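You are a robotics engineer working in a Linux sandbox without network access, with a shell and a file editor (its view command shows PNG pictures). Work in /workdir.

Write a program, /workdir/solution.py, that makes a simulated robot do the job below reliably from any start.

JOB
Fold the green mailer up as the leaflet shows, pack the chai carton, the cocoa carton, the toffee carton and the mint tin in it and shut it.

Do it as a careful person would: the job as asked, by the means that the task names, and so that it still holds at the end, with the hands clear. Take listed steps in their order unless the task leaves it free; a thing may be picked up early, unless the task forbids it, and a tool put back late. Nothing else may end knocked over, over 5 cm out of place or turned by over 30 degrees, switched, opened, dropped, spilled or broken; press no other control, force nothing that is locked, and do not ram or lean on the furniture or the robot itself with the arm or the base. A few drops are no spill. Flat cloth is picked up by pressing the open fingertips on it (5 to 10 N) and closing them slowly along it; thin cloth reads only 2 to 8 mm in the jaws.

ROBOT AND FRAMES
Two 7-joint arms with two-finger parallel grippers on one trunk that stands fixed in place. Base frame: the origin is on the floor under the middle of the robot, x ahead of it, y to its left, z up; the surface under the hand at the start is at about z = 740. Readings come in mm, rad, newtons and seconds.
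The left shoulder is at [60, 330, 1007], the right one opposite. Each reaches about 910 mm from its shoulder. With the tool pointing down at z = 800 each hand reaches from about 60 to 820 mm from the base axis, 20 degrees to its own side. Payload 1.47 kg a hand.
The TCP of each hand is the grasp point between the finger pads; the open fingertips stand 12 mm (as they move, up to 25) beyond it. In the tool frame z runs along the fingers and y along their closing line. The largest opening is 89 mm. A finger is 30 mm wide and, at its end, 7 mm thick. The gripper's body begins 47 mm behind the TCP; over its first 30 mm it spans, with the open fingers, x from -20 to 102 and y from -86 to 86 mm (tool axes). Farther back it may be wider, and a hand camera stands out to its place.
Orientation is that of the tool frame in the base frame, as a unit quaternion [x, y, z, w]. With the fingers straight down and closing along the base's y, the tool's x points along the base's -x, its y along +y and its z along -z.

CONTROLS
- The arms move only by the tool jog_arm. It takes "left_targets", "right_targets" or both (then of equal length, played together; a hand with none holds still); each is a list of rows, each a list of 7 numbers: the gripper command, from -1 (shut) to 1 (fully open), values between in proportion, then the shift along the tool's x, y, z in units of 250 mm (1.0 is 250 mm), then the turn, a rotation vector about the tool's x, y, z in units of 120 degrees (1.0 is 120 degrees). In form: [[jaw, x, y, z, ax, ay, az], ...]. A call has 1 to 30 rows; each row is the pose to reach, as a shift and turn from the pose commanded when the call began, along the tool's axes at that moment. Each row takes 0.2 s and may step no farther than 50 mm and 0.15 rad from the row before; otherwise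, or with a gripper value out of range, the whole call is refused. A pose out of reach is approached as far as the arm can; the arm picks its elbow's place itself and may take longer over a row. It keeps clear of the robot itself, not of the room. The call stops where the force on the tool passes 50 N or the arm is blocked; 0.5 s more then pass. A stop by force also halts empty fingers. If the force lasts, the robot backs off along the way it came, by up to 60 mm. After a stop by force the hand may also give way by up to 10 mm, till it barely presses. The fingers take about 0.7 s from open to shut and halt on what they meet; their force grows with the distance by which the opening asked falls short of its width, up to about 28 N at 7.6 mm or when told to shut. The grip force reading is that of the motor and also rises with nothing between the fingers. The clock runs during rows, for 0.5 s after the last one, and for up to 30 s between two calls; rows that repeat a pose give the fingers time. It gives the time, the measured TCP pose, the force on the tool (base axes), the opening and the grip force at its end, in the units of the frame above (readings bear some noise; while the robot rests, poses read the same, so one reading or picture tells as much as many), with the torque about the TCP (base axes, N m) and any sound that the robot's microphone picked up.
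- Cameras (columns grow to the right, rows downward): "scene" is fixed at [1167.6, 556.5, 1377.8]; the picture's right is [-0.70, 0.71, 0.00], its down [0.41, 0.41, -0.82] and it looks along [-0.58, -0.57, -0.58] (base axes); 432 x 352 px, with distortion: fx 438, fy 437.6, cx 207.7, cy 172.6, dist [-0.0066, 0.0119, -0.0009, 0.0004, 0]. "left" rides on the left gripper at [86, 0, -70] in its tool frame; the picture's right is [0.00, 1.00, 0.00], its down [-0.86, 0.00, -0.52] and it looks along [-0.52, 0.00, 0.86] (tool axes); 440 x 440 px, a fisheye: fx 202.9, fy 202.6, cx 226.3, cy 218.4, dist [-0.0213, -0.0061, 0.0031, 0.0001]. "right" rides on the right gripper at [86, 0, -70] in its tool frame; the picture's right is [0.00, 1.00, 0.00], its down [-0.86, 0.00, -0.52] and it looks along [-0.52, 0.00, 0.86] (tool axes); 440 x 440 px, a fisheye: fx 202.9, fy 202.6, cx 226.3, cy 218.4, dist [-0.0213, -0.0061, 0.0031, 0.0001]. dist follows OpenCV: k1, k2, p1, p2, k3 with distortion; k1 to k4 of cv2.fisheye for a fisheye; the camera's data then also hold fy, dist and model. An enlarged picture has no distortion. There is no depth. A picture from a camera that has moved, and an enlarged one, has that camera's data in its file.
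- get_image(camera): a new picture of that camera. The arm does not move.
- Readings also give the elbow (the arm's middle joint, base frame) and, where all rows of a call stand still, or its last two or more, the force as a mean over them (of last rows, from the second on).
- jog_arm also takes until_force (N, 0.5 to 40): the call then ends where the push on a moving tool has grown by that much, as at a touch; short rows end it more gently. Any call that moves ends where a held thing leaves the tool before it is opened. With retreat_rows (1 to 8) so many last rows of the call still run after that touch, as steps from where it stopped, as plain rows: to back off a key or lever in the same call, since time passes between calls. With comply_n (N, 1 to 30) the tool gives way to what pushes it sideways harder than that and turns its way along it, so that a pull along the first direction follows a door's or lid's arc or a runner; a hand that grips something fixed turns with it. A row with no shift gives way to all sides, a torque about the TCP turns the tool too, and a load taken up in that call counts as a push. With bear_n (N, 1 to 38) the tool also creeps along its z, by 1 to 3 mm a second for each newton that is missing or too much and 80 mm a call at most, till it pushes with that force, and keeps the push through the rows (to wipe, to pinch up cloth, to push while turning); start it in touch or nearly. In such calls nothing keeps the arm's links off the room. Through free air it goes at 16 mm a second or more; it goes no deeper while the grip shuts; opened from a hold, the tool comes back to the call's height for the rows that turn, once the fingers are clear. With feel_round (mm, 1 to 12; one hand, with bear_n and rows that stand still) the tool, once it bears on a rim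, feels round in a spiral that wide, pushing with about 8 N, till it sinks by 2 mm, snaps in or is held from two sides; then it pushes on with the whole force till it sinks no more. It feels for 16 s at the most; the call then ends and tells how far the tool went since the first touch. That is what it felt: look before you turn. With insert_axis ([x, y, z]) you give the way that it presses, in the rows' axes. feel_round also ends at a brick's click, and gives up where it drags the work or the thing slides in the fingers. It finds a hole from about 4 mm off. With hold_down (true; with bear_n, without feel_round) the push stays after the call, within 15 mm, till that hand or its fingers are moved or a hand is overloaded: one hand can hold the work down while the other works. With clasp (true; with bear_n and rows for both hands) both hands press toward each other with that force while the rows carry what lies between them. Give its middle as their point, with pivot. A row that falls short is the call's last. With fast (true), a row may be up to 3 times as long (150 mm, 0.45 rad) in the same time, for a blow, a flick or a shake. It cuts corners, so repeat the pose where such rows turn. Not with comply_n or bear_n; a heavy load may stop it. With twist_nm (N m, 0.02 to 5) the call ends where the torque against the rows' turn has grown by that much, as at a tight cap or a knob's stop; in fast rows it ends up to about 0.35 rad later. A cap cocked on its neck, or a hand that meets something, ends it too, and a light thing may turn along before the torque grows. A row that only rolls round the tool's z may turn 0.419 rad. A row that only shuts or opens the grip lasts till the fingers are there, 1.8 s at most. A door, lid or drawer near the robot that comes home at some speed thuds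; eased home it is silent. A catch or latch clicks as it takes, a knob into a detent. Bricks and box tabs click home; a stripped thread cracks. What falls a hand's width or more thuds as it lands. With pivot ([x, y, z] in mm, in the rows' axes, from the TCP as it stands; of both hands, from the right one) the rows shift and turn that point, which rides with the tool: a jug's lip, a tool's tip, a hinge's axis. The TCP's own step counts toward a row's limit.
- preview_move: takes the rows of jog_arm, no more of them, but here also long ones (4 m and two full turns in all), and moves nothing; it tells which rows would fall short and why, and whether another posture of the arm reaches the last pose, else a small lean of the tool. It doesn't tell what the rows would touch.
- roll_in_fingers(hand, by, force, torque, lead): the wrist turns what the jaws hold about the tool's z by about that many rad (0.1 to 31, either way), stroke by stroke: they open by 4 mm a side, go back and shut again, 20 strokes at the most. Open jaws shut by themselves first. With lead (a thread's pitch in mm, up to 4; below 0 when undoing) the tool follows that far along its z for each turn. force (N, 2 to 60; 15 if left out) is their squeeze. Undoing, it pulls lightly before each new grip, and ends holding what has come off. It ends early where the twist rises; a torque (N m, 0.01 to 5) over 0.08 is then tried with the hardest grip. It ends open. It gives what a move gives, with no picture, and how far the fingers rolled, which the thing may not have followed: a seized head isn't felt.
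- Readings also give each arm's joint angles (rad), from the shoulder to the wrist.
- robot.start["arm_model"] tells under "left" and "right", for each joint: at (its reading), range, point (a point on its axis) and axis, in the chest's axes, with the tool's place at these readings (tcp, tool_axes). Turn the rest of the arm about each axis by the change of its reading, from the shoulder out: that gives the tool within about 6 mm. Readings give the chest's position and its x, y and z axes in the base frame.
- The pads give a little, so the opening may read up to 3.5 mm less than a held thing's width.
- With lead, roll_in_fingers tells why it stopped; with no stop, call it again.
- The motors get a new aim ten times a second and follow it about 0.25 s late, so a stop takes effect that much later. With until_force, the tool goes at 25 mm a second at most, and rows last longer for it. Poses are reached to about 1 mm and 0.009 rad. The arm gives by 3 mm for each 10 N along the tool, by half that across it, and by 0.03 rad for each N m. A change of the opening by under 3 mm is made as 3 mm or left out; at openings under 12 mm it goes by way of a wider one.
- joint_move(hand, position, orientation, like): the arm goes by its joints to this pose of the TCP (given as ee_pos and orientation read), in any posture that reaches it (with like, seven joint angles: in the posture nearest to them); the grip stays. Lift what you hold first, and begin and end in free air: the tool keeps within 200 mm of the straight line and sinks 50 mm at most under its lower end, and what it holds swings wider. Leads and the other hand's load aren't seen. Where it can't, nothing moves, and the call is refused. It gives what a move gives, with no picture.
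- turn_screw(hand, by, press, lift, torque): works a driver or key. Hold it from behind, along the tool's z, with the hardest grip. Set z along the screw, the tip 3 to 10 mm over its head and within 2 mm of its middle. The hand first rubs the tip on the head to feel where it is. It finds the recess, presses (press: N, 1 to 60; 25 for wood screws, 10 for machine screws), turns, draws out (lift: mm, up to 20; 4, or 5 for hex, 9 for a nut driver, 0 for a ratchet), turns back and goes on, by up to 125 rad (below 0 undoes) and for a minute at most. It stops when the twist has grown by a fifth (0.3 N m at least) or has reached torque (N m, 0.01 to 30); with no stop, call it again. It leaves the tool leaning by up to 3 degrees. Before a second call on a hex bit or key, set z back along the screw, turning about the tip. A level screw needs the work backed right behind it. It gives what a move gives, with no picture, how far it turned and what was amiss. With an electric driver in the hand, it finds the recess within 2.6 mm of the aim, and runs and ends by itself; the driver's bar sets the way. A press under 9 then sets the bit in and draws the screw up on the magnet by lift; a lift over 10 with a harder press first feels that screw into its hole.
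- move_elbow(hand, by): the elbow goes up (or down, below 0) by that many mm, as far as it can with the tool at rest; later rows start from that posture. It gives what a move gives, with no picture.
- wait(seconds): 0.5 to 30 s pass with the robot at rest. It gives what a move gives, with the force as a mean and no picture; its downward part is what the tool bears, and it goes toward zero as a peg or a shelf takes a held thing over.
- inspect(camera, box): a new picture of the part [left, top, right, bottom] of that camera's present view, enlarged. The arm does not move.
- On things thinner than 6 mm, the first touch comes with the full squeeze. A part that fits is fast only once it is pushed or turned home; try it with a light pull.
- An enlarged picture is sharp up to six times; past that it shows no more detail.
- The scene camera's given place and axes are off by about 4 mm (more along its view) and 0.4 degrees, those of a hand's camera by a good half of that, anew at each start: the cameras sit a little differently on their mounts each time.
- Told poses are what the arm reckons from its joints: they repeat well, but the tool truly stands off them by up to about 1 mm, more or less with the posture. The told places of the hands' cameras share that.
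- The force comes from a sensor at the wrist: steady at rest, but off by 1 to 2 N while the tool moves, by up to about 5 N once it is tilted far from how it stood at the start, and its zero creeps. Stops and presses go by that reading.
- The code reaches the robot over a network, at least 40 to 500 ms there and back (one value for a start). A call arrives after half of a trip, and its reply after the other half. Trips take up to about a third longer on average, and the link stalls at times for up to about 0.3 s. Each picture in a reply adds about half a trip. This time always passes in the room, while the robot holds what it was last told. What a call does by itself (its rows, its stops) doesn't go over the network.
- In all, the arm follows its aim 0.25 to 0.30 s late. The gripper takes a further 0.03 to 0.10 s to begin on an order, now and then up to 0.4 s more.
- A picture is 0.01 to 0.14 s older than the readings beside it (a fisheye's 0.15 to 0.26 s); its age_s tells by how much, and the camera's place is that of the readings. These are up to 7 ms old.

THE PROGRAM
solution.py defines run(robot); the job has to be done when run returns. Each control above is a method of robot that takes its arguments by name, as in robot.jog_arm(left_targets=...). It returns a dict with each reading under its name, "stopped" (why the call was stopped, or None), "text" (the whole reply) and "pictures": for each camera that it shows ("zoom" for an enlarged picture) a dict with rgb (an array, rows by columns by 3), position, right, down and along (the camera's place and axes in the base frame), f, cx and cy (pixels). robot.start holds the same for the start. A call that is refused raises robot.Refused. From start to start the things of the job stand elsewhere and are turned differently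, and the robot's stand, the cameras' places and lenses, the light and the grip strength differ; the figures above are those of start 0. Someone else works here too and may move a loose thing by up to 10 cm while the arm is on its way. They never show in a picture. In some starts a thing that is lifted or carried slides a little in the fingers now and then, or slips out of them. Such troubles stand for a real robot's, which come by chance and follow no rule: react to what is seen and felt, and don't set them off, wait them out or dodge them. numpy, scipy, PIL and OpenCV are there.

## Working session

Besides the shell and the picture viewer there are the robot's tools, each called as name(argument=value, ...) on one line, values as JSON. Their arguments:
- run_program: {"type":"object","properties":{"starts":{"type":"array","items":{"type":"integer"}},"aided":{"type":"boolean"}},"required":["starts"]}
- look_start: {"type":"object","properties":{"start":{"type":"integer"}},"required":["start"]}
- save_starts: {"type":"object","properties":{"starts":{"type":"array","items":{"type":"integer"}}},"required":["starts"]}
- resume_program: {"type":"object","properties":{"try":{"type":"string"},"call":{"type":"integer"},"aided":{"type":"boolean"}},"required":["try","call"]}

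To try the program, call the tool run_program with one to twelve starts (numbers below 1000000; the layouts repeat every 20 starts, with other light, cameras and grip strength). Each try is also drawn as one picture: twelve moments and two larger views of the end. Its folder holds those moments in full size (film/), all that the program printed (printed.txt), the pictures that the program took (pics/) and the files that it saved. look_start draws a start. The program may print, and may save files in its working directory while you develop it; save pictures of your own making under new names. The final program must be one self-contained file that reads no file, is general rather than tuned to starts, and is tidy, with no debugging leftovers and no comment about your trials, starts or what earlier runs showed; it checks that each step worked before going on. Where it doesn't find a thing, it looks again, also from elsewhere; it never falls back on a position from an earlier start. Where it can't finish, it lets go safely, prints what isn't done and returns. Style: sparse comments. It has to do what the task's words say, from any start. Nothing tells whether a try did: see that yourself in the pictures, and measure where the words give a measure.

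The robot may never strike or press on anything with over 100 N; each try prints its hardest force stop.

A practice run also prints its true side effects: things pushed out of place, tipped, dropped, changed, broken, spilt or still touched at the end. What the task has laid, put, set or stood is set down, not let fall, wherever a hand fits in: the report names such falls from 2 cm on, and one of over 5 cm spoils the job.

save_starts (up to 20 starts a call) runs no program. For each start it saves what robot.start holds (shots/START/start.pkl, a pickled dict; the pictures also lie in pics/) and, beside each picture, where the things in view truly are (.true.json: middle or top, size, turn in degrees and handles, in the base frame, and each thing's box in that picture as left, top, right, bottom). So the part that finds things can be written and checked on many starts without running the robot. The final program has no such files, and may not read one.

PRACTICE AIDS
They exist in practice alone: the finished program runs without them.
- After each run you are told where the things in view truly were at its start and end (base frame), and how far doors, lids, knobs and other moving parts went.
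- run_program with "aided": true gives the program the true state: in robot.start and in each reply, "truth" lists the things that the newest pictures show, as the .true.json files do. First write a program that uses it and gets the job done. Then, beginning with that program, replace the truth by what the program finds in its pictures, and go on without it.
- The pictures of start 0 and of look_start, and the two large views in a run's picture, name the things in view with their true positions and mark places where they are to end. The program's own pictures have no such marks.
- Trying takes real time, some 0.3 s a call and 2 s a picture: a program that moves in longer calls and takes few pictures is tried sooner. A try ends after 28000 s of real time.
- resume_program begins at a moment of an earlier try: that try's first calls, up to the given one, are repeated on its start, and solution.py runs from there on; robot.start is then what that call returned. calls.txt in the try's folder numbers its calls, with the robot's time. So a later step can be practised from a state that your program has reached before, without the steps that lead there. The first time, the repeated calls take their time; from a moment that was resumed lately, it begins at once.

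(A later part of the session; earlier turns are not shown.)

```bash
cd /workdir && cat src/b_eyes.py
```

```text
def rectangle(x0, x1, y0, y1):
    return [(x0, y0), (x1, y0), (x1, y1), (x0, y1)]


def mirrored(half):
    return half + [(-x, y) for x, y in half[::-1]]


def cut_blank():
    """The mailer's panels as {(name, side): (parent, point on the crease, its axis, outline)}, lying flat."""
    base, front, back, lid = ('base', 0), ('front', 0), ('back', 0), ('lid', 0)
    ear = [(85, 108), (107.8, 106.7), (132.8, 92.3), (132.8, 59.3), (128.5, 55), (85, 55)]
    wing = [(77, 112.5), (86, 113.6), (97, 119.3), (116, 138.3), (126.2, 154.3), (126.2, 186), (77, 203.6)]
    panels = {base: (None, 0 * X, X, rectangle(-88.2, 88.2, -51.6, 51.6)),
              front: (base, -51.6 * Y, -X, mirrored([(86, -51.6), (86, -110), (11, -110), (5, -100)])),
              back: (base, 51.6 * Y, X, rectangle(-86, 86, 51.6, 109.6)),
              lid: (back, 109.6 * Y, X, rectangle(-77, 77, 109.6, 209.2)),
              ('tuck', 0): (lid, 209.2 * Y, X, mirrored([(72.7, 209.2), (72.7, 240), (68, 254), (60, 259.5), (50, 261.7)]))}
    for side in (1, -1):
        for name, parent, crease, outline in (
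                ('front ear', front, 85, [(x, -y) for x, y in ear]), ('back ear', back, 85, ear), ('wing', lid, 77, wing),
                ('outer', base, 88.2, rectangle(88.2, 146.4, -53, 53)),
                ('top', ('outer', side), 146.4, rectangle(146.4, 153.1, -49, 49)),
                ('inner', ('top', side), 153.1, [(153.1, -48.7), (210, -46), (210, 46), (153.1, 48.7)])):
            panels[name, side] = parent, side * crease * X, -side * Y, [(side * x, y) for x, y in outline]
    return panels


PANELS = cut_blank()
SIDE_WALL = ('outer', 'top', 'inner')
BALANCE = vec(0, 48, 0)
SIZES = {'mint tin': (54, 36, 18), 'toffee carton': (55, 36, 20), 'chai carton': (58, 40, 22), 'cocoa carton': (60, 40, 20)}
HUES = {'mint tin': (200, 222), 'toffee carton': (240, 275), 'chai carton': (12, 34), 'cocoa carton': (0, 32)}
GREEN = (135, 175)


def mailer_faces(angles):
    """The mailer with these creases bent, as faces: (corners, half of the thickness, whether it stands true)."""
    placed, faces = {None: (np.eye(3), 0 * X)}, []
    for name, (parent, crease, axis, outline) in PANELS.items():
        (axes, origin), bend = placed[parent], turn(axis, angles.get(name, 0))
        axes, origin = placed[name] = axes @ bend, origin + axes @ (crease - bend @ crease)
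        faces.append((np.array(outline) @ axes[:, :2].T + origin + 1.5 * Z, 1.5 * axes[:, 2], name[0] in SIDE_WALL))
    return faces


def block_faces(size):
    foot = np.column_stack([np.array(rectangle(-.5, .5, -.5, .5)) * size[:2], np.zeros(4)])
    top = foot + size[2] * Z
    return [(face, 0 * Z, True) for face in (top, *(np.array([foot[i - 1], foot[i], top[i], top[i - 1]]) for i in range(4)))]


def grid(*axes):
    return np.stack(np.meshgrid(*axes, indexing='ij'), -1).astype(float)


def ramp(values, low, high):
    return np.clip((values - low) / (high - low), 0, 1).astype(np.float32)


def sample(image, pixels):
    return map_coordinates(image, [pixels[..., 1], pixels[..., 0]], order=1, cval=np.nan)


class View:
    """A picture, balanced so that the table is grey. mount is what is known of its camera's error: a shift and a small turn."""

    def __init__(self, camera, data, mount, grey=None):
        self.camera, self.data, self.mount = camera, data, mount
        self.place = vec(*data['position'])
        self.axes = np.array([data['right'], data['down'], data['along']], float)
        self.rgb = cv2.GaussianBlur(np.asarray(data['rgb'], np.float32), (0, 0), .6)
        self.grey = self.table_colour() if grey is None else grey
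        self.rgb *= np.float32(160 / self.grey)
        self.hue, self.saturation, self.value = cv2.split(cv2.cvtColor(self.rgb, cv2.COLOR_RGB2HSV))
        self.green = self.tinted(GREEN)

    def project(self, points):
        ray = (points - self.place) @ self.axes.T - self.mount[:3]
        x, y, z = np.moveaxis(ray @ Rot.from_rotvec(self.mount[3:]).as_matrix(), -1, 0)
        k = self.data.get('dist', [0] * 5)
        if self.data.get('model') == 'fisheye':
            r = np.hypot(x, y) + 1e-9
            angle = np.arctan2(r, z)
            scale = angle * np.polyval([*k[::-1], 1], np.minimum(angle, 1.4) ** 2) / r
            x, y = x * scale, y * scale
        else:
            x, y = x / z, y / z
            r2 = x * x + y * y
            scale = np.polyval([k[4], k[1], k[0], 1], r2) + 2 * k[2] * y + 2 * k[3] * x
            x, y = x * scale + k[3] * r2, y * scale + k[2] * r2
        return np.stack([self.data['cx'] + self.data['f'] * x, self.data['cy'] + self.data.get('fy', self.data['f']) * y], -1)

    def tinted(self, hues):
        off = np.abs(wrap(self.hue - np.mean(hues))) - np.ptp(hues) / 2
        return ramp(off, 6, 0) * ramp(self.saturation, .08, .25) * ramp(self.value * self.saturation, 5, 12)

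    def coloured(self, name):
        bright = ramp(self.value * self.saturation, 42, 65)
        return self.tinted(HUES[name]) * self.foreign * {'chai carton': bright, 'cocoa carton': 1 - bright}.get(name, 1)

    def scale(self, points):
        return self.data['f'] / np.linalg.norm(points - self.place, axis=-1)

    def at(self, image, points):
        return sample(image, self.project(points))

    def colours(self, points):
        pixels = self.project(points)
        return np.stack([sample(self.rgb[..., i], pixels) for i in range(3)], -1)

    def table_colour(self):
        seen = self.colours(grid(np.arange(400, 950, 10), np.arange(-280, 130, 10), [TABLE]).reshape(-1, 3))
        seen = seen[seen[:, 1] > 30]
        return np.median(seen[seen[:, 0] >= np.percentile(seen[:, 0], 60)], 0)

    @cached_property
    def foreign(self):
        """How unlike the table's each pixel's colour is, whatever its shade."""
        tint = np.linalg.norm(np.diff(np.log(self.rgb + 12), axis=-1), axis=-1)
        return np.maximum(ramp(tint, .04, .2), ramp(self.value, 72, 48))

    def rims(self, faces, frame):
        eye = frame.local(self.place)
        return [corners + half * np.sign(half @ (eye - corners[0])) for corners, half, _ in faces]

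    def silhouette(self, faces, frame, scale=1):
        mask = np.zeros(np.multiply(self.hue.shape, scale), np.uint8)
        for rim in self.rims(faces, frame):
            rim = np.linspace(rim, np.roll(rim, -1, 0), 8, endpoint=False, axis=1).reshape(-1, 3)
            cv2.fillPoly(mask, [np.int32(np.round(16 * scale * self.project(frame.world(rim))))], 1, shift=4)
        return np.float32(mask)

    def outline(self, faces, frame, step):
        """Points on a thing's silhouette in its frame, the picture's step for 1 mm outward, and which are sure."""
        points, along, sure = [], [], []
        for rim, (*_, true) in zip(self.rims(faces, frame), faces):
            for a, b in zip(rim, np.roll(rim, -1, 0)):
                count = int(np.linalg.norm(b - a) / step) + 1
                points += [a + (i + .5) / count * (b - a) for i in range(count)]
                along += [unit(b - a)] * count
                sure += [true or max(a[2], b[2]) < 5] * count
        points, mask = np.array(points), self.silhouette(faces, frame, 2)
        pixels = self.project(frame.world(points))
        across = (self.project(frame.world(points + along)) - pixels)[:, ::-1] * [1, -1]
        across *= (self.scale(frame.world(points)) / np.linalg.norm(across, axis=1))[:, None]
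        way = np.nan_to_num(sample(mask, 2 * (pixels - 6 * across)) - sample(mask, 2 * (pixels + 6 * across)))
        keep = (np.abs(way) > .9) & (sample(mask, 2 * (pixels + 3 * way[:, None] * across)) < .5)
        return points[keep], (way[:, None] * across)[keep], np.array(sure)[keep]


def contrast(views, image, faces, frame, shifts=0 * X, gap=4):
    """How well a thing's silhouette shows in the views if it lies at this place, 1 at best."""
    total, count = 0, 1
    for view in views:
        points, out, _ = view.outline(faces, frame, 3 * gap)
        pixels = view.project(frame.world(points) + np.reshape(shifts, (-1, 1, 3)))
        total += np.nansum(sample(image(view), pixels - gap * out) - sample(image(view), pixels + gap * out), 1)
        count += len(points)
    return total / count


def search(views, image, faces, frames, reach, step):
    """The best place within reach of one of these."""
    steps = np.arange(-(reach // step), reach // step + 1) * step
    shifts = grid(steps, steps, [0]).reshape(-1, 3)
    scores = np.array([contrast(views, image, faces, frame, shifts, step) for frame in frames])
    i, k = np.unravel_index(scores.argmax(), scores.shape)
    return Frame(*(frames[i].origin + shifts[k])[:2], frames[i].yaw)


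def edges_near(view, image, faces, frame, reach):
    """Sure points of a silhouette, their outward steps, and where the picture shows them."""
    points, out, sure = view.outline(faces, frame, 5)
    line = view.project(frame.world(points)) + np.linspace(-reach, reach, 41)[:, None, None] * out
    pixel = out / np.linalg.norm(out, axis=1, keepdims=True)

    def drop(values, width):
        return np.nan_to_num(sample(values, line - width * pixel) - sample(values, line + width * pixel))

    strength = np.linalg.norm([drop(view.rgb[..., i], .7) for i in range(3)], axis=0) * (drop(image(view), 2.5) > .4)
    best = strength.argmax(0)
    found = sure & (best % 40 > 0)
    return points[found], out[found], line[best, np.arange(len(best))][found]


def refine(views, image, faces, frame, reaches=(8, 5, 3), calibrate=False):
    """Fit a thing's place, and the cameras' mounts if asked, to the edges near its silhouette."""
    mounts = {view.camera: view.mount for view in views if calibrate}
    slack = np.ravel([vec(3, 3, 5, .005, .005, .005) * (1 if camera == 'scene' else .5) for camera in mounts])

    def misfit(values):
        for mount, part in zip(mounts.values(), (values[4:] * slack).reshape(-1, 6)):
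            mount[:] = part
        errors = [values[3:] * 2, (values[:3] - first) / 30]
        for view, (points, out, seen) in edges.items():
            size = np.linalg.norm(out, axis=1)
            off = np.sum((view.project(Frame(*values[:3]).world(points)) - seen) * out, 1) / size + values[3]
            errors.append(np.arctan(off / np.hypot(.7, .5 * size) * 4 / reach) * reach / 4)
        return np.concatenate(errors)

    first = vec(*frame.origin[:2], frame.yaw)
    values = np.r_[first, 0, np.ravel(list(mounts.values())) / slack]
    for reach in reaches:
        edges = {view: edges_near(view, image, faces, frame, reach) for view in views}
        values = least_squares(misfit, values, max_nfev=25).x
        misfit(values)
        frame = Frame(*values[:3])
    return frame


def green(view):
    return view.green


def foreign(view):
    return view.foreign


def find_blank(views):
    spots = grid(np.arange(200, 900, 5), np.arange(-400, 500, 5), [TABLE + 3])[:, :, 0]
    seen = np.nan_to_num([view.at(view.green, spots) for view in views]).sum(0) > 1.3
    _, labels, stats, _ = cv2.connectedComponentsWithStats(cv2.dilate(np.uint8(seen), np.ones((5, 5), np.uint8)))
    if len(stats) < 2:
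        return None
    middle = spots[labels == 1 + stats[1:, 4].argmax()].mean(0)
    faces, frames = mailer_faces({}), [Frame(*(middle - turn(Z, yaw) @ BALANCE)[:2], yaw) for yaw in range(0, 360, 6)]
    frame = refine(views, green, faces, search(views, green, faces, frames, 60, 12), (18, 12, 8, 4))
    return frame if contrast(views, green, faces, frame, gap=8)[0] > .25 else None


def find_mailer(views, faces, expected):
    def fit(reach, turns, step):
        frames = [Frame(*expected.origin[:2], expected.yaw + by) for by in turns]
        frame = refine(views, green, faces, search(views, green, faces, frames, reach, step), (1.5 * step, 4, 3))
        return contrast(views, green, faces, frame)[0], frame

    near, far = fit(16, (0, -3, 3, -7, 7), 4), fit(120, range(-42, 43, 6), 8)
    score, frame = far if far[0] > near[0] + .05 else near
    frame.score = score
    return frame if score > .15 else None


def find_bend(views, frame, bends, panel):
    """The angle of one crease that covers the most green and the least bare table."""
    def fit(angle):
        faces = mailer_faces({**bends, panel: angle})
        return sum(np.sum(view.silhouette(faces, frame) * (view.green + view.foreign - 1)) / view.scale(frame.origin) ** 2
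                   for view in views) - abs(angle - bends.get(panel, 0))

    return max(range(-10, 131, 5), key=fit)


def find_table_edge(views, beyond):
    """The y of the table's left edge: a step in colour that all the views put on one line."""
    ys = np.arange(beyond, beyond + 400)
    spots = grid(np.arange(400, 1150, 3), ys, [TABLE])[:, :, 0]
    score = 0
    for view in views:
        shade = uniform_filter(np.log(np.nan_to_num(view.colours(spots)) + 12), (15, 3, 1))
        bare = view.at(view.foreign, spots[:, :-4] - 4 * Y) < .5
        step = (bare * np.minimum(np.linalg.norm(shade[:, 4:] - shade[:, :-4], axis=-1), .2)).mean(0)
        score = score + np.sqrt(np.maximum(step[8:-8] - np.maximum(step[16:], step[:-16]), 0))
    return ys[10 + score.argmax()] if score.max() > .5 else None


def find_leaflet(views, edge):
    """Points on the leaflet, which leans at the right: the plane on which the views agree about its green drawings."""
    def sheet(foot, lean):
        x, up = np.moveaxis(grid(np.arange(250, 950, 8), np.arange(0, 330, 8)), -1, 0)
        return np.stack([x, foot - up * cs(lean)[1], TABLE + up * cs(lean)[0]], -1)

    def agreement(points):
        seen = np.nan_to_num([view.at(view.green, points[:, 3:]) for view in views])
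        return np.sum(seen.sum(0) ** 2 - (seen ** 2).sum(0))

    points = max((sheet(foot, lean) for foot in np.arange(edge - 620, edge - 380, 6) for lean in range(20, 45, 5)), key=agreement)
    shown = np.nan_to_num([np.sign(view.at(view.foreign, points[:, 2:12]) - .2) - .4 for view in views]).sum((0, 2))
    middle = np.convolve(shown, np.ones(53), 'same').argmax()
    return points[max(0, middle - 27):middle + 28:2, ::2].reshape(-1, 3)


def find_good(views, name, size, near=None):
    """A good's place on the table, anywhere or near a given one."""
    faces, images = block_faces(size), {view: view.coloured(name) for view in views}
    spots = grid(np.arange(300, 1020, 4), np.arange(-450, 400, 4), [TABLE + size[2] / 2])[:, :, 0]
    votes = uniform_filter(np.nan_to_num([view.at(images[view], spots) for view in views]).sum(0), 9)
    best, found = .08, None
    for _ in range(1 if near else 4):
        spot = near.origin if near else spots.reshape(-1, 3)[votes.argmax()]
        votes[np.linalg.norm(spots - spot, axis=-1) < 45] = 0
        frame = search(views, images.get, faces, [Frame(*spot[:2], yaw) for yaw in range(0, 180, 12)], 12, 4)
        for first in filter(None, (frame, near)):
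            frame = refine(views, foreign, faces, first, (6, 4, 3))
            frame.score = score = contrast(views, images.get, faces, frame)[0] * max(0, contrast(views, foreign, faces, frame)[0])
            if score > best:
                best, found = score, frame
    return found


def find_jars(views, known, right, left):
    """Points on the jars: upright columns behind which no view shows bare table or a known thing."""
    spots = grid(np.arange(760, 1020, 4), np.arange(right + 50, left - 50, 4), TABLE + vec(15, 35, 50, 62))
    seen = []
    for view in views:
        explained = cv2.dilate(sum(view.silhouette(*thing) for thing in known), np.ones((5, 5))) * (view.camera != 'scene')
        seen.append(uniform_filter(1 - (view.at(view.foreign * (explained == 0), spots) < .1).mean(-1), 9))
    score, spots, points = np.min(seen, 0), spots[:, :, 0] - 15 * Z, []
    while score.max() > .75:
        distance = np.linalg.norm(spots - spots.reshape(-1, 3)[score.argmax()], axis=-1)
        middle = spots[(distance < 25) & (score > score.max() - .1)].mean(0)
        points += [middle + turn(Z, a) @ vec(26, 0, z) for a in range(0, 360, 30) for z in range(10, 81, 14)]
        score[distance < 55] = 0
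    return np.reshape(points, (-1, 3))
```

```bash
cd /workdir && cat src/c_grips.py
```

```text
# The mailer is worked with its lid toward the robot: side +1 (its +x) is the left hand's.
HAND = {1: 'left', -1: 'right'}
UPRIGHT = tool(Z, -Y)
FRONT, BACK = -1, 1
PACKABLE = 14
SQUEEZE = 5.5
POSTURES = {'left': (-.1, .1, -.1, 1.8, .5, 1.2, -.4), 'right': (.35, .25, -.55, 1.4, .55, 1.5, -.3)}
# Ways of the shut fingertips, in and out: x, y, height, and the hand's outward and backward slope.
EAR_SWEEPS = {
    BACK: ([(205, 66, 70, 1.5, -.3), (126, 82, 17, 1.5, -.3), (127, 62, 17, 1.4, -.6), (126, 44, 17, 1.2, -.75),
            (116, 26, 17, 1, -.55), (100, 14, 17, .8, -.35), (85, 6, 17, .5, -.25), (70, 8, 17, .3, -.25),
            (60, 16, 17, .2, -.3), (53, 24, 17, .1, -.35)],
           [(60, 16, 17, .2, -.3), (70, 8, 17, .3, -.25), (85, 6, 17, .5, -.25), (104, 8, 24, .8, -.35), (175, -10, 80, 1, -.2)]),
    FRONT: ([(190, -85, 80, 1, 0), (120, -90, 7, 1, 0), (125, -62, 7, 1, 0), (122, -45, 7, 1, 0), (112, -29, 6, 1, -.1),
             (95, -19, 6, .8, -.15), (80, -19, 6, .5, -.15), (66, -19, 6, .3, -.12), (54, -22.5, 6, .2, -.1)],
            [(66, -19, 6, .2, -.12), (80, -19, 6, .5, -.15), (98, -19, 8, .8, -.15), (175, -25, 80, 1, 0)])}


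def on_wall(end, angle, opening=0, back=0, outward=0, lift=0, roll=0):
    """A pinch on the front wall from its free edge, or on the back wall from between ear and wing."""
    wall = turn(X, end * angle)
    x, along, camera = (73, turn(Z, 33) @ X, -Y) if end == BACK else (32, turn(Z, 20) @ -Y, -X)
    point = vec(0, 51.6 * end, 1.5 + lift) + wall @ (vec(x, (31 + outward) * end, 0) + back * along)
    return point, wall @ turn(along, roll) @ tool(along, camera), opening


def on_side(side, opening=0, lift=0):
    return vec(84.9 * side, -7, 22 + lift), tool(vec(0, -.12, 1), -Y), opening


def on_corner(side, opening=0, lift=0):
    """A grip on a finished side wall that leaves room for the lid's flaps."""
    return vec(84.9 * side, -22 - lift / 2, 38 + lift), tool(vec(0, -.55, 1), -Y), opening


def on_rim(aside=0, lift=0):
    """The right hand's shut fingertips on top of the side wall."""
    return vec(-88.7 - aside, -3, 61.2 + lift), tool(vec(-.4, 0, 1), -Y), 0


def astride(side, x, z, lean, opening=55, pad=1):
    """Open fingers across a side flap, by the place of the inner (1) or outer (-1) pad's tip."""
    c, s = cs(lean)
    half = pad * opening / 2
    return vec(side * (x + half * c), -7, z - half * s), tool(vec(side * s, -.12 * min(1, 2 * c), c), -Y), opening


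def on_good(size, heading, lean, nearer=0):
    """A grip across a good, the camera toward heading and the wrist leaning away from it."""
    about, (c, s) = turn(Z, heading), cs(lean)
    height = 4 + 16 * s if lean > 10 else size[2] - 13
    opening = min(88, np.abs(about[:2, 1]) @ size[:2] + 22)
    return about @ vec(8 * s - nearer, 0, height), about @ tool(vec(-s, 0, c), X), opening


def backed(grip, by, lift=0):
    point, axes, opening = grip
    return point - by * axes[:, 2] + lift * Z, axes, opening


def surface(faces, frame, step=12):
    """Points spread over a thing's faces."""
    points = []
    for corners, *_ in faces:
        rim = np.vstack([np.linspace(a, b, int(np.linalg.norm(b - a) / step) + 1, endpoint=False)
                         for a, b in zip(corners, np.roll(corners, -1, 0))])
        points += [rim, (rim[::2] + corners.mean(0)) / 2]
    return frame.world(np.vstack(points))


def way_in(frame, grip):
    return [frame.tip(*backed(grip, by, lift)) for by, lift in ((70, 50), (50, 0), (35, 0), (0, 0))]


def way_over(start, goal, grip):
    return [start.toward(goal, u).tip(*backed(grip, 0, 32)) for u in np.linspace(0, 1, 5)]


def way_out(frame, grip):
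    return [frame.tip(*backed(grip, 30, 50)), frame.tip(*backed(grip, 20, 130))]


def in_mailer(size, x, y, lift, opening):
    point, axes, _ = on_good(size, -90, -8)
    return point + vec(x, y, lift), axes, opening


def cheapest(options, *extras):
    """The (cost, option) that is least once its extra costs are added."""
    best = 200, None
    for cost, option in sorted(options, key=lambda o: o[0]):
        for extra in extras:
            cost += extra(*option) if cost < best[0] else 0
        best = min(best, (cost, option), key=lambda o: o[0])
    return best


def crowding(room):
    return max(0, 18 - room) ** 2 / 12


class Planner:
    """Chooses hand, grip and way for a good among the points of what is near it. The hands start where they are."""

    def __init__(self, arms, size, points, box, spot):
        self.arms, self.size, self.tree = arms, size, cKDTree(points)
        self.stowing = [box.tip(*in_mailer(size, spot[0], y, lift, 45)) for y, lift in ((-70, 78), (0, 76), (0, spot[2]), (-40, 125))]

    def room(self, pose):
        """How near the hand comes to anything."""
        tcp, axes, opening = pose
        half, tip = opening / 2, finger_length(opening)
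        blocks = np.array([[(-16, 0, tip - 42), (16, half + 7, tip)], [(-9, 0, tip - 50), (9, half + 20, tip - 9)],
                           [(-9, 0, tip - 70), (9, half + 31, tip - 28)], [(-20, 0, -110), (20, half + 42, tip - 52)],
                           [(-25, 0, -150), (35, 51, -47)], [(-40, 0, -290), (40, 45, -85)], [(-55, 0, -120), (0, 17, -80)],
                           [(0, 0, -120), (108, 22, -58)]])
        local = (self.tree.data[self.tree.query_ball_point(tcp - 100 * axes[:, 2], 160)] - tcp) @ axes
        local[:, 1] = np.abs(local[:, 1])
        outside = np.maximum(blocks[:, :1] - local, local - blocks[:, 1:])
        return np.min(np.linalg.norm(np.maximum(outside, 0), axis=-1) + np.minimum(outside.max(-1), 0), initial=99)

    def rough(self, side, pose):
        """What speaks against a pose: a stretched arm and little room for the hand."""
        x, y, z = (self.arms.chains[HAND[side]].points[0] - pose[0]) @ pose[1]
        stretch = np.hypot(np.hypot(x, y) - 76, z + 247)
        return np.inf if stretch > 645 else max(0, stretch - 605) ** 2 / 60 + crowding(self.room(pose)) / 2

    def trace(self, side, way, tight=()):
        """The same for the whole arm along a way; over the tight end of it the hand is meant to be close to things."""
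        hand, worst = HAND[side], 0
        chain, joints = self.arms.chains[hand], self.arms.joints(hand)
        free = len(split(self.arms.aim, {hand: way})[hand])
        for i, pose in enumerate(split(self.arms.aim, {hand: [*way, *tight]})[hand]):
            joints = chain.reach(joints, pose)
            if joints is None or joints[3] < .6 or np.abs(joints).max() > 2.9:
                return np.inf
            arm = self.tree.query(chain.balls(joints))[0].min() - 60
            worst = max(worst, crowding(arm) + 15 * max(0, .2 - joints[5]) + (crowding(self.room(pose)) / 2 if i < free else 0))
        return worst

    def packing(self, frame):
        """The grip with which the good fits between the walls and the hand stays off the open lid."""
        def along(side, grip):
            return self.trace(side, [*way_in(frame, grip), frame.tip(*backed(grip, 0, 78)), self.stowing[0]], self.stowing[1:])

        return cheapest([(abs(wrap(frame.yaw + heading)) / 40 - side * frame.origin[1] / 100, (side, on_good(self.size, heading, -8)))
                         for heading in (0, 180) if abs(wrap(frame.yaw + heading)) < 125 for side in HAND],
                        lambda side, grip: self.rough(side, frame.tip(*grip)), along)

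    def grips(self, frame, twists, leans, shifts):
        options = []
        for square, twist, lean, nearer, side in product(range(0, 360, 90), twists, leans, shifts, HAND):
            if abs(wrap(frame.yaw + square)) < 100:
                grip = on_good(self.size, square + twist, lean, nearer)
                cost = lean / 8 + abs(twist) / 3 + nearer / 3 + square % 180 / 45 - side * frame.origin[1] / 100
                options.append((cost + self.rough(side, frame.tip(*grip)), (side, grip)))
        return sorted(options, key=lambda o: o[0])

    def fetching(self, start, goals):
        """Any grip, and the goal from where the good is best packed."""
        @cache
        def later(goal):
            cost = self.packing(goal)[0]
            if cost < PACKABLE - 3:
                return cost
            return 15 + self.grips(goal, [0], (15, 25), [0])[0][0] if goal.origin[0] < start.origin[0] - 40 else np.inf

        firsts = sorted([(cost + self.trace(side, way_in(start, grip)) / 2, side, grip) for cost, (side, grip)
                         in self.grips(start, (0, -12, 12), (0, 15, 25, 35, 45, 55, 65), (0, 10))[:25] if cost < 200], key=lambda o: o[0])
        goals = [goal for goal in goals if self.tree.query(goal.origin + 10 * Z)[0] > 48]
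        return cheapest([(cost + goal.gap(start) / 15, (side, grip, goal)) for cost, side, grip in firsts[:4] for goal in goals],
                        lambda side, grip, goal: self.rough(side, goal.tip(*grip)), lambda side, grip, goal: later(goal),
                        lambda side, grip, goal: self.trace(side, [*way_in(start, grip), *way_over(start, goal, grip),
                                                                   goal.tip(*grip), *way_out(goal, grip)]))
```

```bash
cd /workdir && cat src/d_job.py src/e_run.py
```

```text
class Job:
    def __init__(self, robot):
        self.robot, self.arms = robot, Arms(robot)
        self.mounts = {camera: np.zeros(6) for camera in ('scene', *HANDS)}
        self.box = self.edge = self.leaflet = self.jars = None
        self.views, self.bends, self.goods, self.packed = [], {}, {}, []

    def move(self, side, *tips, **how):
        self.arms.go({HAND[side]: [self.box.tip(*t) for t in tips]}, **how)

    def rise(self, side, by=90):
        self.arms.go({HAND[side]: [self.arms.shifted(HAND[side], by * Z)]})

    def park(self, *sides):
        """Hands go out of the way and look toward the mailer, with elbow and wrist in their usual posture."""
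        places = {1: vec(580, self.edge + 130, 1020), -1: vec(620, min(-330, self.edge - 500), 1110)}
        poses = {HAND[s]: [(places[s], tool(vec(-.15, .45 * s, 1), X), 89)] for s in sides}
        for hand in poses:
            if self.arms.joints(hand)[5] < .2 or abs(self.arms.joints(hand)[4]) > 2:
                x, y, z = self.arms.pose(hand)[0]
                self.arms.repose(hand, (vec(min(x, 660), y, max(z, TABLE + 230)), tool(vec(-.2, 0, 1), X)), POSTURES[hand])
        with suppress(OutOfReach):
            self.arms.go(poses)
        for hand, (pose,) in poses.items():
            if np.abs(self.arms.joints(hand) - POSTURES[hand]).max() > (.25 if hand == 'right' else .5):
                self.arms.repose(hand, pose, POSTURES[hand])

    def look(self):
        self.arms.wait(.5)
        greys = {view.camera: view.grey for view in self.views}
        self.views = [View(camera, self.robot.get_image(camera=camera)['pictures'][camera], mount, greys.get(camera))
                      for camera, mount in self.mounts.items()]
        return self.views

    def find_box(self):
        """Tells how far the mailer lies from where it was thought to be."""
        for _ in range(3):
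            found = find_mailer(self.look(), mailer_faces(self.bends), self.box)
            if found:
                self.box, expected = found, self.box
                return found.gap(expected)
            for side in HAND:
                if TABLE + 90 < self.arms.pose(HAND[side])[0][2] < TABLE + 400:
                    self.rise(side, 60)
        raise Failed('the mailer is not to be seen')

    def bend(self, *panel):
        return find_bend(self.views, self.box, self.bends, panel)

    def survey(self):
        """Find the blank, the table's edge and the leaflet, and learn from the blank how the cameras sit."""
        faces, first = mailer_faces({}), self.look()
        self.box = find_blank(first)
        for height in (190, 240, 290):
            x, y, _ = self.box.world(BALANCE) if self.box else np.mean([self.arms.pose(hand)[0] for hand in HANDS], 0)
            views = []
            for headings in ((120,), (60, 0)):
                self.arms.go({HAND[s]: [(vec(x - 40, y + 130 * s, TABLE + height), turn(Z, -s * a) @ tool(Z, X), 89)
                                        for a in headings] for s in HAND})
                views += self.look()
            self.box = find_blank(self.views)
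            if self.box and Frame.gap(*[refine([scene], green, faces, self.box, (18, 8, 4)) for scene in views[::3]]) < 3:
                self.box = refine(views, green, faces, self.box, (10, 6, 4, 3), calibrate=True)
                self.edge = find_table_edge(first + views, self.box.world(BALANCE)[1])
                if self.edge:
                    self.leaflet = find_leaflet(first + views, self.edge)
                    return
        raise Failed("the blank or the table's edge is not to be seen")

    def slide(self, shift):
        """Drag the flat blank under the fingertips; it lags behind them."""
        shift = shift * min(1, 110 / np.linalg.norm(shift))
        start = Frame(*(self.box.world(BALANCE) - .2 * shift)[:2], 90)
        self.park(-1)
        self.arms.go({'left': [start.tip(h * Z, UPRIGHT, 89) for h in (60, 4)]})
        self.arms.press('left', 8)
        self.arms.go({'left': [self.arms.shifted('left', 1.35 * shift)]}, step=20)
        self.rise(1, 140)

    def spin(self, degrees):
        """Turn the flat blank under the fingertips of both hands; it follows them half of the way."""
        middle = Frame(*self.box.world(BALANCE)[:2], 90)

        def spot(side, angle):
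            return turn(Z, angle) @ vec(85 * side, 0, 0)

        self.arms.go({HAND[s]: [middle.tip(spot(s, -degrees) + h * Z, tool(vec(.25 * s, 0, 1), s * X)) for h in (90, 7)] for s in HAND})
        for hand in HANDS:
            self.arms.press(hand, 7)
        self.arms.go({HAND[s]: [self.arms.shifted(HAND[s], middle.axes @ (spot(s, a) - spot(s, -degrees)))
                                for a in span(-degrees, degrees)] for s in HAND})
        self.arms.go({HAND[s]: [self.arms.shifted(HAND[s], by) for by in (40 * Z, 140 * Z + 60 * s * Y)] for s in HAND})
        yaw = self.box.yaw + .8 * degrees
        self.box = Frame(*(middle.origin - turn(Z, yaw) @ BALANCE)[:2], yaw)

    def lay_out(self):
        """Bring the blank's front wall out over the table's left edge."""
        for _ in range(20):
            off = wrap(163 - self.box.yaw)
            if abs(off) > 30:
                shift = vec(460, self.edge - 140, TABLE) - self.box.world(BALANCE)
                if np.linalg.norm(shift) > 45:
                    self.slide(shift)
                else:
                    self.spin(np.clip(off - 15 * np.sign(off), -45, 45))
            else:
                overhang = self.box.world([(18, -88, 0), (46, -77, 0)])[:, 1].min() - self.edge
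                shift = vec(480 - off - self.box.origin[0], 14 - overhang, 0)
                if abs(shift[0]) < 22 and abs(shift[1]) < 7:
                    return
                self.slide(shift)
            self.find_box()
        raise Failed('the blank does not follow the fingers')

    def reach_wall(self, end):
        """Pinch a flat wall where it overhangs the table, unless the blank has been moved."""
        roll, outward = (-12, -8) if end == BACK else (0, 0)
        self.move(1, on_wall(end, 0, 24, 66, outward, 60, roll), on_wall(end, 0, 24, 66, outward, 0, roll))
        if self.find_box() > 6:
            self.rise(1, 120)
            return False
        self.move(1, on_wall(end, 0, 24, 66, outward, 0, roll), on_wall(end, 0, 24, 10, roll=roll))
        self.move(1, on_wall(end, 0, 24, roll=roll), on_wall(end, 0, 10, roll=roll), on_wall(end, 0), step=10, settle=3)
        return True

    def raise_wall(self, end, middle):
        """Overfold the pinched wall; it is then held upright with the blank at middle."""
        self.arms.go({'left': [self.box.toward(middle, (a - 50) / 70).tip(*on_wall(end, a, lift=2 * cs(1.4 * a)[1]))
                               for a in span(0, 128, 6)]})
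        self.box = middle
        zero = self.moment(end)
        for angle in span(131, 137 if end == BACK else 149, 3):
            self.move(1, on_wall(end, angle, lift=(130 - angle) / 4))
            if abs(self.moment(end) - zero) > (.55 if end == BACK else .9):
                break
        self.arms.wait(8)
        self.move(1, *[on_wall(end, a, lift=.5) for a in span(angle, 90)])
        self.bends['back' if end == BACK else 'front', 0] = 90

    def moment(self, end):
        """The left hand's torque about a wall's crease."""
        arm = (self.arms.pose('left')[0] - self.box.world([0, 51.6 * end, 1.5])) / 1000
        return (self.arms.torque('left') + np.cross(arm, self.arms.force('left'))) @ self.box.axes[:, 0]

    def grip(self, side):
        """A hand's present pose in the mailer's frame."""
        tcp, axes, opening = self.arms.aim[HAND[side]]
        return self.box.local(tcp + axes[:, 2] * finger_length(opening)), self.box.axes.T @ axes, opening

    def carry(self, side, goal):
        grip = self.grip(side)
        path = [self.box.toward(goal, u).tip(*backed(grip, 0, 1)) for u in span(0, 1, .1)]
        self.arms.go({HAND[side]: [*path, goal.tip(*grip)]})
        self.box = goal

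    def fold_front(self):
        for _ in range(4):
            self.lay_out()
            self.park(1, -1)
            if self.reach_wall(FRONT):
                self.raise_wall(FRONT, self.box)
                return
        raise Failed('the blank does not stay in its place')

    def fold_back(self):
        goal = Frame(490, self.edge - 82, 60)
        for _ in range(4):
            self.carry(1, goal)
            self.move(1, on_wall(FRONT, 90, 30), on_wall(FRONT, 90, 30), on_wall(FRONT, 90, 30, 120))
            placed = self.find_box() < 9
            if self.bend('front', 0) < 65:
                raise Failed('the front wall does not stay up')
            if placed:
                self.move(1, (vec(165, 110, 150), tool(vec(1, .2, .8), -Y), 24))
                if self.reach_wall(BACK):
                    self.raise_wall(BACK, Frame(480, self.edge - 75, 90))
                    return
            self.move(1, on_wall(FRONT, 88, 30, 120), on_wall(FRONT, 88, 30), on_wall(FRONT, 88), on_wall(FRONT, 90), settle=3)
        raise Failed('the blank does not stay in its place')

    def fold_ear(self, side, end):
        """Sweep an ear round by its foot, far enough for it to spring back to square."""
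        def at(x, y, z, outward, backward):
            axes = tool(vec(side * outward, backward, 1), vec(side * backward, -1, -backward))
            return vec(side * x, y, z + np.abs(axes[2, :2]) @ [15, 6.8]), axes

        there, away = EAR_SWEEPS[end]
        self.move(side, *[at(*key) for key in there[:2]])
        self.move(side, *[at(*key) for key in there[2:]], step=10)
        self.arms.wait(3)
        self.move(side, *[at(*key) for key in away], step=25)

    def roll_side(self, side, tipping):
        """Raise a side flap from below and roll it over the ears.

        Where the table is under the flap, the other hand first tips the box by some degrees."""
        def tipped(by, point, axes, opening):
            edge, tilt = vec(-89 * side, 0, 0), turn(Y, -side * by)
            return self.box.tip(edge + tilt @ (point - edge), tilt @ axes, opening)

        worker, holder, grip = HAND[side], HAND[-side], self.grip(-side)
        self.arms.heard = ''
        self.move(side, astride(side, 250, 210, 50))
        self.arms.go({holder: [tipped(by, *grip) for by in span(0, tipping)]}, swing=.1)
        self.arms.go({worker: [tipped(tipping, *astride(side, x, z, 90, opening))
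                               for x, z, opening in ((250, 30, 10), (240, -95, 10), (172, -95, 10), (172, -50, 55))]})
        paths = {worker: [], holder: []}
        for angle in span(-27, 108, 6):
            c, s = cs(angle)
            lean = np.clip(115 - angle, 50, 90)
            by = max(0, tipping + lean - 90)
            paths[worker].append(tipped(by, *astride(side, 88.2 + 87 * c, 1.5 + 87 * s, lean)))
            paths[holder].append(tipped(by, *grip))
        self.arms.go(paths, step=15)
        over = [(42, 50, 55), (42, 30, 55), (40, 15, 50), (32, 5, 44), (22, 0, 37)]
        self.move(side, *[astride(side, 90.5, *key, -1) for key in over], step=5, swing=.1)
        self.move(side, *[astride(side, 90.5, z, 0, opening, -1) for z, opening in ((21, 30), (23, 14))], step=2)
        self.bends.update({(name, side): 90 for name in SIDE_WALL})

    def seat_tab(self, side):
        """Squeeze the rolled wall and stroke it downward till its tab clicks."""
        for opening in (8, 7, 8.5, 5):
            self.move(side, on_side(side, opening, 1), step=2, settle=2)
            for lift in range(-3, -22, -3):
                self.move(side, on_side(side, opening, lift), step=2)
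                if 'click' in self.arms.heard:
                    return
                if self.arms.force(HAND[side])[2] > 26:
                    break
            self.arms.ease(HAND[side], 14)
            self.move(side, on_side(side, 14, 1), step=3)
        raise Failed('the tab did not click into its slot')

    def fold_side(self, side, tipping):
        self.move(side, (vec(200 * side, 0, 170), tool(vec(side, -.2, 1), -Y), 60))
        self.find_box()
        for end, ear in ((BACK, 'back ear'), (FRONT, 'front ear')):
            self.fold_ear(side, end)
            self.bends[ear, side] = 90
        self.find_box()
        print('ears', self.bend('back ear', side), self.bend('front ear', side))
        self.roll_side(side, tipping)
        self.seat_tab(side)

    def regrip_back(self):
        """Pinch the upright back wall anew if it has slid in the fingers."""
        for _ in range(3):
            self.find_box()
            point, axes, _ = self.grip(1)
            if np.linalg.norm(point - on_wall(BACK, 90)[0]) < 4 and abs(axes[0, 1]) < .035 and self.arms.opening('left') < 3.7:
                return
            self.arms.ease('left', 24)
            self.find_box()
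            self.move(1, on_wall(BACK, 89, 24), on_wall(BACK, 89, 10), on_wall(BACK, 89), on_wall(BACK, 90, lift=.5), step=10, settle=3)

    def fold_right(self):
        self.regrip_back()
        self.fold_side(-1, 40)
        self.arms.ease('right', 0)
        self.move(1, on_wall(BACK, 88, 24), on_wall(BACK, 88, 24), on_wall(BACK, 88, 24, 100), on_wall(BACK, 88, 24, 130, lift=20))

    def fold_left(self):
        self.fold_side(1, 0)
        self.arms.ease('left', 36)
        self.move(1, on_side(1, 36, 110))
        self.park(1)
        self.carry(-1, Frame(475, np.clip(0, self.edge - 180, self.edge - 110), 90))
        self.move(-1, on_side(-1, 36), on_side(-1, 36), on_side(-1, 36, 80), (vec(-130, -100, 170), UPRIGHT, 60))

    def find_goods(self):
        """Find the goods that are still to be packed, and the jars behind them."""
        self.goods, wanted = {}, [name for name in SIZES if name not in self.packed]
        self.park(1, -1)
        for x, height in ((740, 190), (660, 260), (760, 260)):
            self.arms.go({HAND[s]: [(vec(x, self.edge - 240 + 130 * s, TABLE + height), tool(vec(-.6, 0, 1), X), 89)] for s in HAND})
            views = self.look()
            self.goods = {name: frame for name in wanted if (frame := self.goods.get(name) or find_good(views, name, SIZES[name]))}
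            if len(self.goods) == len(wanted):
                known = [(block_faces(SIZES[name]), frame) for name, frame in self.goods.items()]
                self.jars = find_jars(views, known, self.leaflet[:, 1].max(), self.edge)
                return
        raise Failed('not to be seen: ' + ', '.join(name for name in wanted if name not in self.goods))

    def spot(self):
        """The narrow goods go side by side on the mailer's floor, the wide ones on top of them."""
        count = len(self.packed)
        return vec((26.5 if count < 2 else 30) * (-1) ** count, 0, 3 + (SIZES[self.packed[-2]][2] if count > 1 else 0))

    def planner(self, name):
        goods = [surface(block_faces(SIZES[other]), frame) for other, frame in self.goods.items() if other != name]
        points = np.vstack([self.leaflet, self.jars, surface(mailer_faces(self.bends), self.box), *goods])
        return Planner(self.arms, SIZES[name], points, self.box, self.spot())

    def holds(self, side):
        return self.arms.opening(HAND[side]) > self.arms.aim[HAND[side]][2] + 2

    def pick(self, name, side, grip):
        """Grip a good after a last look at it; gives the shut grip."""
        hand, size, expected = HAND[side], SIZES[name], self.goods[name]
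        self.arms.go({hand: way_in(expected, grip)[:2]})
        frame = find_good(self.look(), name, size, expected)
        if frame:
            frame = self.goods[name] = Frame(*frame.origin[:2], expected.yaw + wrap(frame.yaw - expected.yaw, 180))
        if not frame or frame.gap(expected) > 14:
            raise Failed(f'the {name} has been moved')
        self.arms.go({hand: way_in(frame, grip)[2:]}, step=15)
        width = size[np.abs(grip[1][:2, 1]).argmax()]
        shut = (*grip[:2], width - SQUEEZE)
        self.arms.go({hand: [(*frame.tip(*grip[:2], width)[:2], shut[2])]}, settle=4)
        if not self.holds(side) or self.arms.opening(hand) > width + 2.5:
            raise Failed(f'the {name} is not square between the fingers')
        return shut

    def set_down(self, side, place, shut, opening):
        hand = HAND[side]
        self.arms.go({hand: [place.tip(*backed(shut, 0, 12))]}, step=15)
        if not self.holds(side):
            raise Failed('a good slipped out of the fingers')
        self.arms.go({hand: [place.tip(*backed(shut, 0, -1))]}, step=2.5, until_force=4)
        self.arms.go({hand: [self.arms.shifted(hand, 0 * Z, opening)]}, settle=3)

    def fetch(self, name, planner):
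        """Bring a good that is far off or hemmed in to where it is easier to grip."""
        goals = [Frame(x, y, self.goods[name].yaw + by) for x in range(580, 790, 25) for by in range(-60, 61, 30)
                 for y in np.arange(self.leaflet[:, 1].max() + 80, self.edge - 50, 30)]
        cost, way = planner.fetching(self.goods[name], goals)
        if not way:
            raise Failed(f'no hand gets at the {name}')
        side, grip, goal = way
        print('fetch', name, side, 'lean %.0f to %.0f,%.0f cost %.0f' % (np.degrees(np.arccos(-grip[1][2, 2])), *goal.origin[:2], cost))
        shut = self.pick(name, side, grip)
        self.arms.go({HAND[side]: way_over(self.goods[name], goal, shut)}, step=30)
        self.set_down(side, goal, shut, grip[2])
        self.arms.go({HAND[side]: way_out(goal, grip)})
        self.goods[name] = find_good(self.look(), name, SIZES[name], goal) or goal

    def stow(self, name, side, grip):
        size, (x, _, floor) = SIZES[name], self.spot()
        shut, loose = self.pick(name, side, grip)[2], size[1] + 7
        self.rise(side, 78)
        self.move(side, in_mailer(size, x, -70, 78, shut))
        self.find_box()
        if not self.holds(side):
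            raise Failed(f'the {name} slipped out of the fingers')
        self.move(side, in_mailer(size, x, 0, 76, shut))
        self.set_down(side, self.box, in_mailer(size, x, 0, floor, shut), loose)
        self.move(side, in_mailer(size, x, 0, floor + 20, loose), step=8)
        self.move(side, in_mailer(size, x, 0, 80, loose), in_mailer(size, x, -20, 105, 80))
        view = self.look()[1 + HANDS.index(HAND[side])]
        top = self.box.world(self.spot() + grid(np.arange(-14, 15, 2), np.arange(-20, 21, 2), [size[2]]))
        print('in box', view.at(view.coloured(name), top).mean())
        self.packed.append(name)
        del self.goods[name]
        self.move(side, in_mailer(size, x, -40, 125, 80))

    def pack(self):
        self.find_box()
        self.find_goods()
        for name in SIZES:
            for tries_left in range(8, -1, -1):
                try:
                    self.park(1, -1)
                    planner = self.planner(name)
                    cost, way = planner.packing(self.goods[name])
                    print('pack', name, way and way[0], round(cost))
                    if cost < PACKABLE:
                        self.stow(name, *way)
                    else:
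                        self.fetch(name, planner)
                except Failed as e:
                    print('retry', e)
                    if not tries_left:
                        raise
                    self.let_go()
                    self.find_goods()
                if name in self.packed:
                    break
            else:
                raise Failed(f'no grip was found to pack the {name}')

    def fold_tuck(self):
        """Pinch the upright lid's tuck flap at its end and crease it."""
        def at(angle, opening=0, back=0):
            flap, along = turn(X, angle), turn(Y, -22) @ X
            return vec(0, 51.6, 159.1) + flap @ (vec(56, 0, 29) + back * along), flap @ tool(along, Z), opening

        self.move(1, at(0, 60, 75), at(0, 60, 10))
        self.move(1, at(0, 50), at(0, 10), at(0), step=10, settle=3)
        self.move(1, *[at(a) for a in span(0, 124)])
        self.arms.wait(4)
        self.move(1, *[at(a) for a in span(124, 70)], at(70, 24), at(70, 24), at(70, 24, 100))

    def fold_wing(self, side):
        """Push a wing round with one open finger, then squeeze it against the lid so that it springs back to square."""
        def at(angle, radius, opening, swing):
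            axes = tool(vec(side * cs(swing)[0], cs(swing)[1], .7), Z)
            across = axes[:, 1] * np.sign(axes[1, 1])
            corner = vec(side * (77 + radius * cs(angle)[0]), 51.6 - radius * cs(angle)[1], 112)
            return corner + across * opening / 2 - 15 * axes[:, 0], axes, opening

        self.move(side, at(-20, 100, 50, 10), at(-50, 42, 50, 15))
        self.move(side, *[at(a, np.interp(a, [-50, 0, 60], [42, 30, 36]), 50, np.interp(a, [40, 100], [15, 0]))
                          for a in span(-50, 115)], step=10)
        self.move(side, *[at(a, 36, 36 * cs(a)[1] + np.interp(a, [115, 135], [12, 1.5]), 0) for a in span(115, 162)], step=5)
        self.arms.wait(3)
        self.move(side, at(120, 45, 50, 0), at(90, 60, 70, 0), at(35, 120, 70, 0), step=20)

    def shut_lid(self):
        """One finger leads the lid down while the other bends the tuck flap in behind the front wall."""
        def on_lid(angle, along, bend=0, beyond=0):
            return vec(0, 51.6, 59.5) + turn(X, angle) @ (along * Z + turn(X, bend) @ vec(0, 1.5, beyond))

        def between(rear, front):
            return (rear + front) / 2, tool(np.cross(X, rear - front), X), np.linalg.norm(rear - front)

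        def guide(angle, along, bend, beyond, lag=0):
            return between(on_lid(angle - lag, along), on_lid(angle, 99.6, bend, beyond))

        def press(angle, opening, slope):
            return between(on_lid(angle, 66), on_lid(angle, 66) - opening * turn(X, slope) @ Y)

        point, axes, opening = between(vec(0, 62, 152), on_lid(0, 99.6, 66, 38))
        self.move(-1, on_rim(60, 30), on_rim(20, 5), on_rim(0, 4), step=20)
        self.arms.press('right', 13)
        self.move(1, (point - 50 * axes[:, 2], axes, opening))
        self.move(1, (point, axes, opening), between(vec(0, 62, 140), on_lid(2, 99.6, 90, 36)), step=15)
        for key in ((20, 74, 104, 36, 5), (35, 68, 110, 36, 2), (48, 66, 116, 35), (58, 66, 116, 34), (66, 66, 112, 33), (70, 66, 110, 31)):
            self.move(1, guide(*key), step=8)
        for key in ((72, 62, 22), (78, 62, 12), (86, 62, 4), (89, 62, 2), (92.5, 62, 2)):
            self.move(1, press(*key), step=8)

    def hold_corner(self, side):
        point, axes, opening = on_corner(side, 30, 50)
        for _ in range(3):
            self.move(side, (point + vec(40 * side, 0, 20), axes, opening))
            if self.find_box() < 10:
                break
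        self.move(side, (point, axes, opening), on_corner(side, 30), on_corner(side), settle=3)
        if self.arms.opening(HAND[side]) < 4:
            raise Failed('the side wall is not between the fingers')

    def leave_corner(self, side):
        point, axes, opening = on_corner(side, 30, 50)
        self.move(side, on_corner(side, 30), on_corner(side, 30), (point, axes, opening), (point + 70 * side * X, axes, opening))

    def fold_flaps(self):
        self.park(1, -1)
        self.hold_corner(-1)
        self.move(1, (vec(190, 50, 220), tool(vec(1, 0, .8), -Y), 60))
        self.fold_tuck()
        self.bends['tuck', 0] = 72
        self.fold_wing(1)
        self.bends['wing', 1] = 92
        self.hold_corner(1)
        self.leave_corner(-1)
        self.fold_wing(-1)
        self.bends['wing', -1] = 92
        self.leave_corner(1)
        self.move(1, (vec(170, -45, 110), UPRIGHT, 50), (vec(150, 20, 240), UPRIGHT, 50))
        self.find_box()
        print('flaps', self.bend('lid', 0), self.bend('tuck', 0), self.bend('wing', 1), self.bend('wing', -1))

    def shut(self):
        self.shut_lid()
        self.rise(1)
        self.move(-1, on_rim(0, 10), on_rim(40, 90))
        self.bends['lid', 0] = self.bends['tuck', 0] = 90
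        self.park(1, -1)
        self.arms.wait(5)
        self.find_box()
        if self.bend('lid', 0) < 85:
            raise Failed('the lid does not stay shut')

    def let_go(self):
        for side, hand in HAND.items():
            if self.arms.pose(hand)[0][2] < TABLE + 200:
                with suppress(Failed):
                    if self.holds(side) and self.arms.aim[hand][2] > 25:
                        self.arms.go({hand: [self.arms.shifted(hand, -110 * Z)]}, step=4, until_force=4)
                with suppress(Failed):
                    self.arms.ease(hand, min(89, self.arms.opening(hand) + 12))
                    back = -70 * self.arms.aim[hand][1][:, 2]
                    self.arms.go({hand: [self.arms.shifted(hand, back + up * Z) for up in (0, 70)]}, step=20)


STEPS = (('finding the blank', Job.survey), ('raising the front wall', Job.fold_front), ('raising the back wall', Job.fold_back),
         ('locking the right wall', Job.fold_right), ('locking the left wall', Job.fold_left), ('packing the goods', Job.pack),
         ("folding the lid's flaps", Job.fold_flaps), ('shutting the lid', Job.shut))


def run(robot):
    job = Job(robot)
    for i, (_, step) in enumerate(STEPS):
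        try:
            step(job)
        except (Failed, robot.Refused) as why:
            print(f"Not done: {', '.join(name for name, _ in STEPS[i:])} ({why}).")
            with suppress(Failed, robot.Refused):
                job.let_go()
            return
    print('The mailer is folded, packed and shut.')
```

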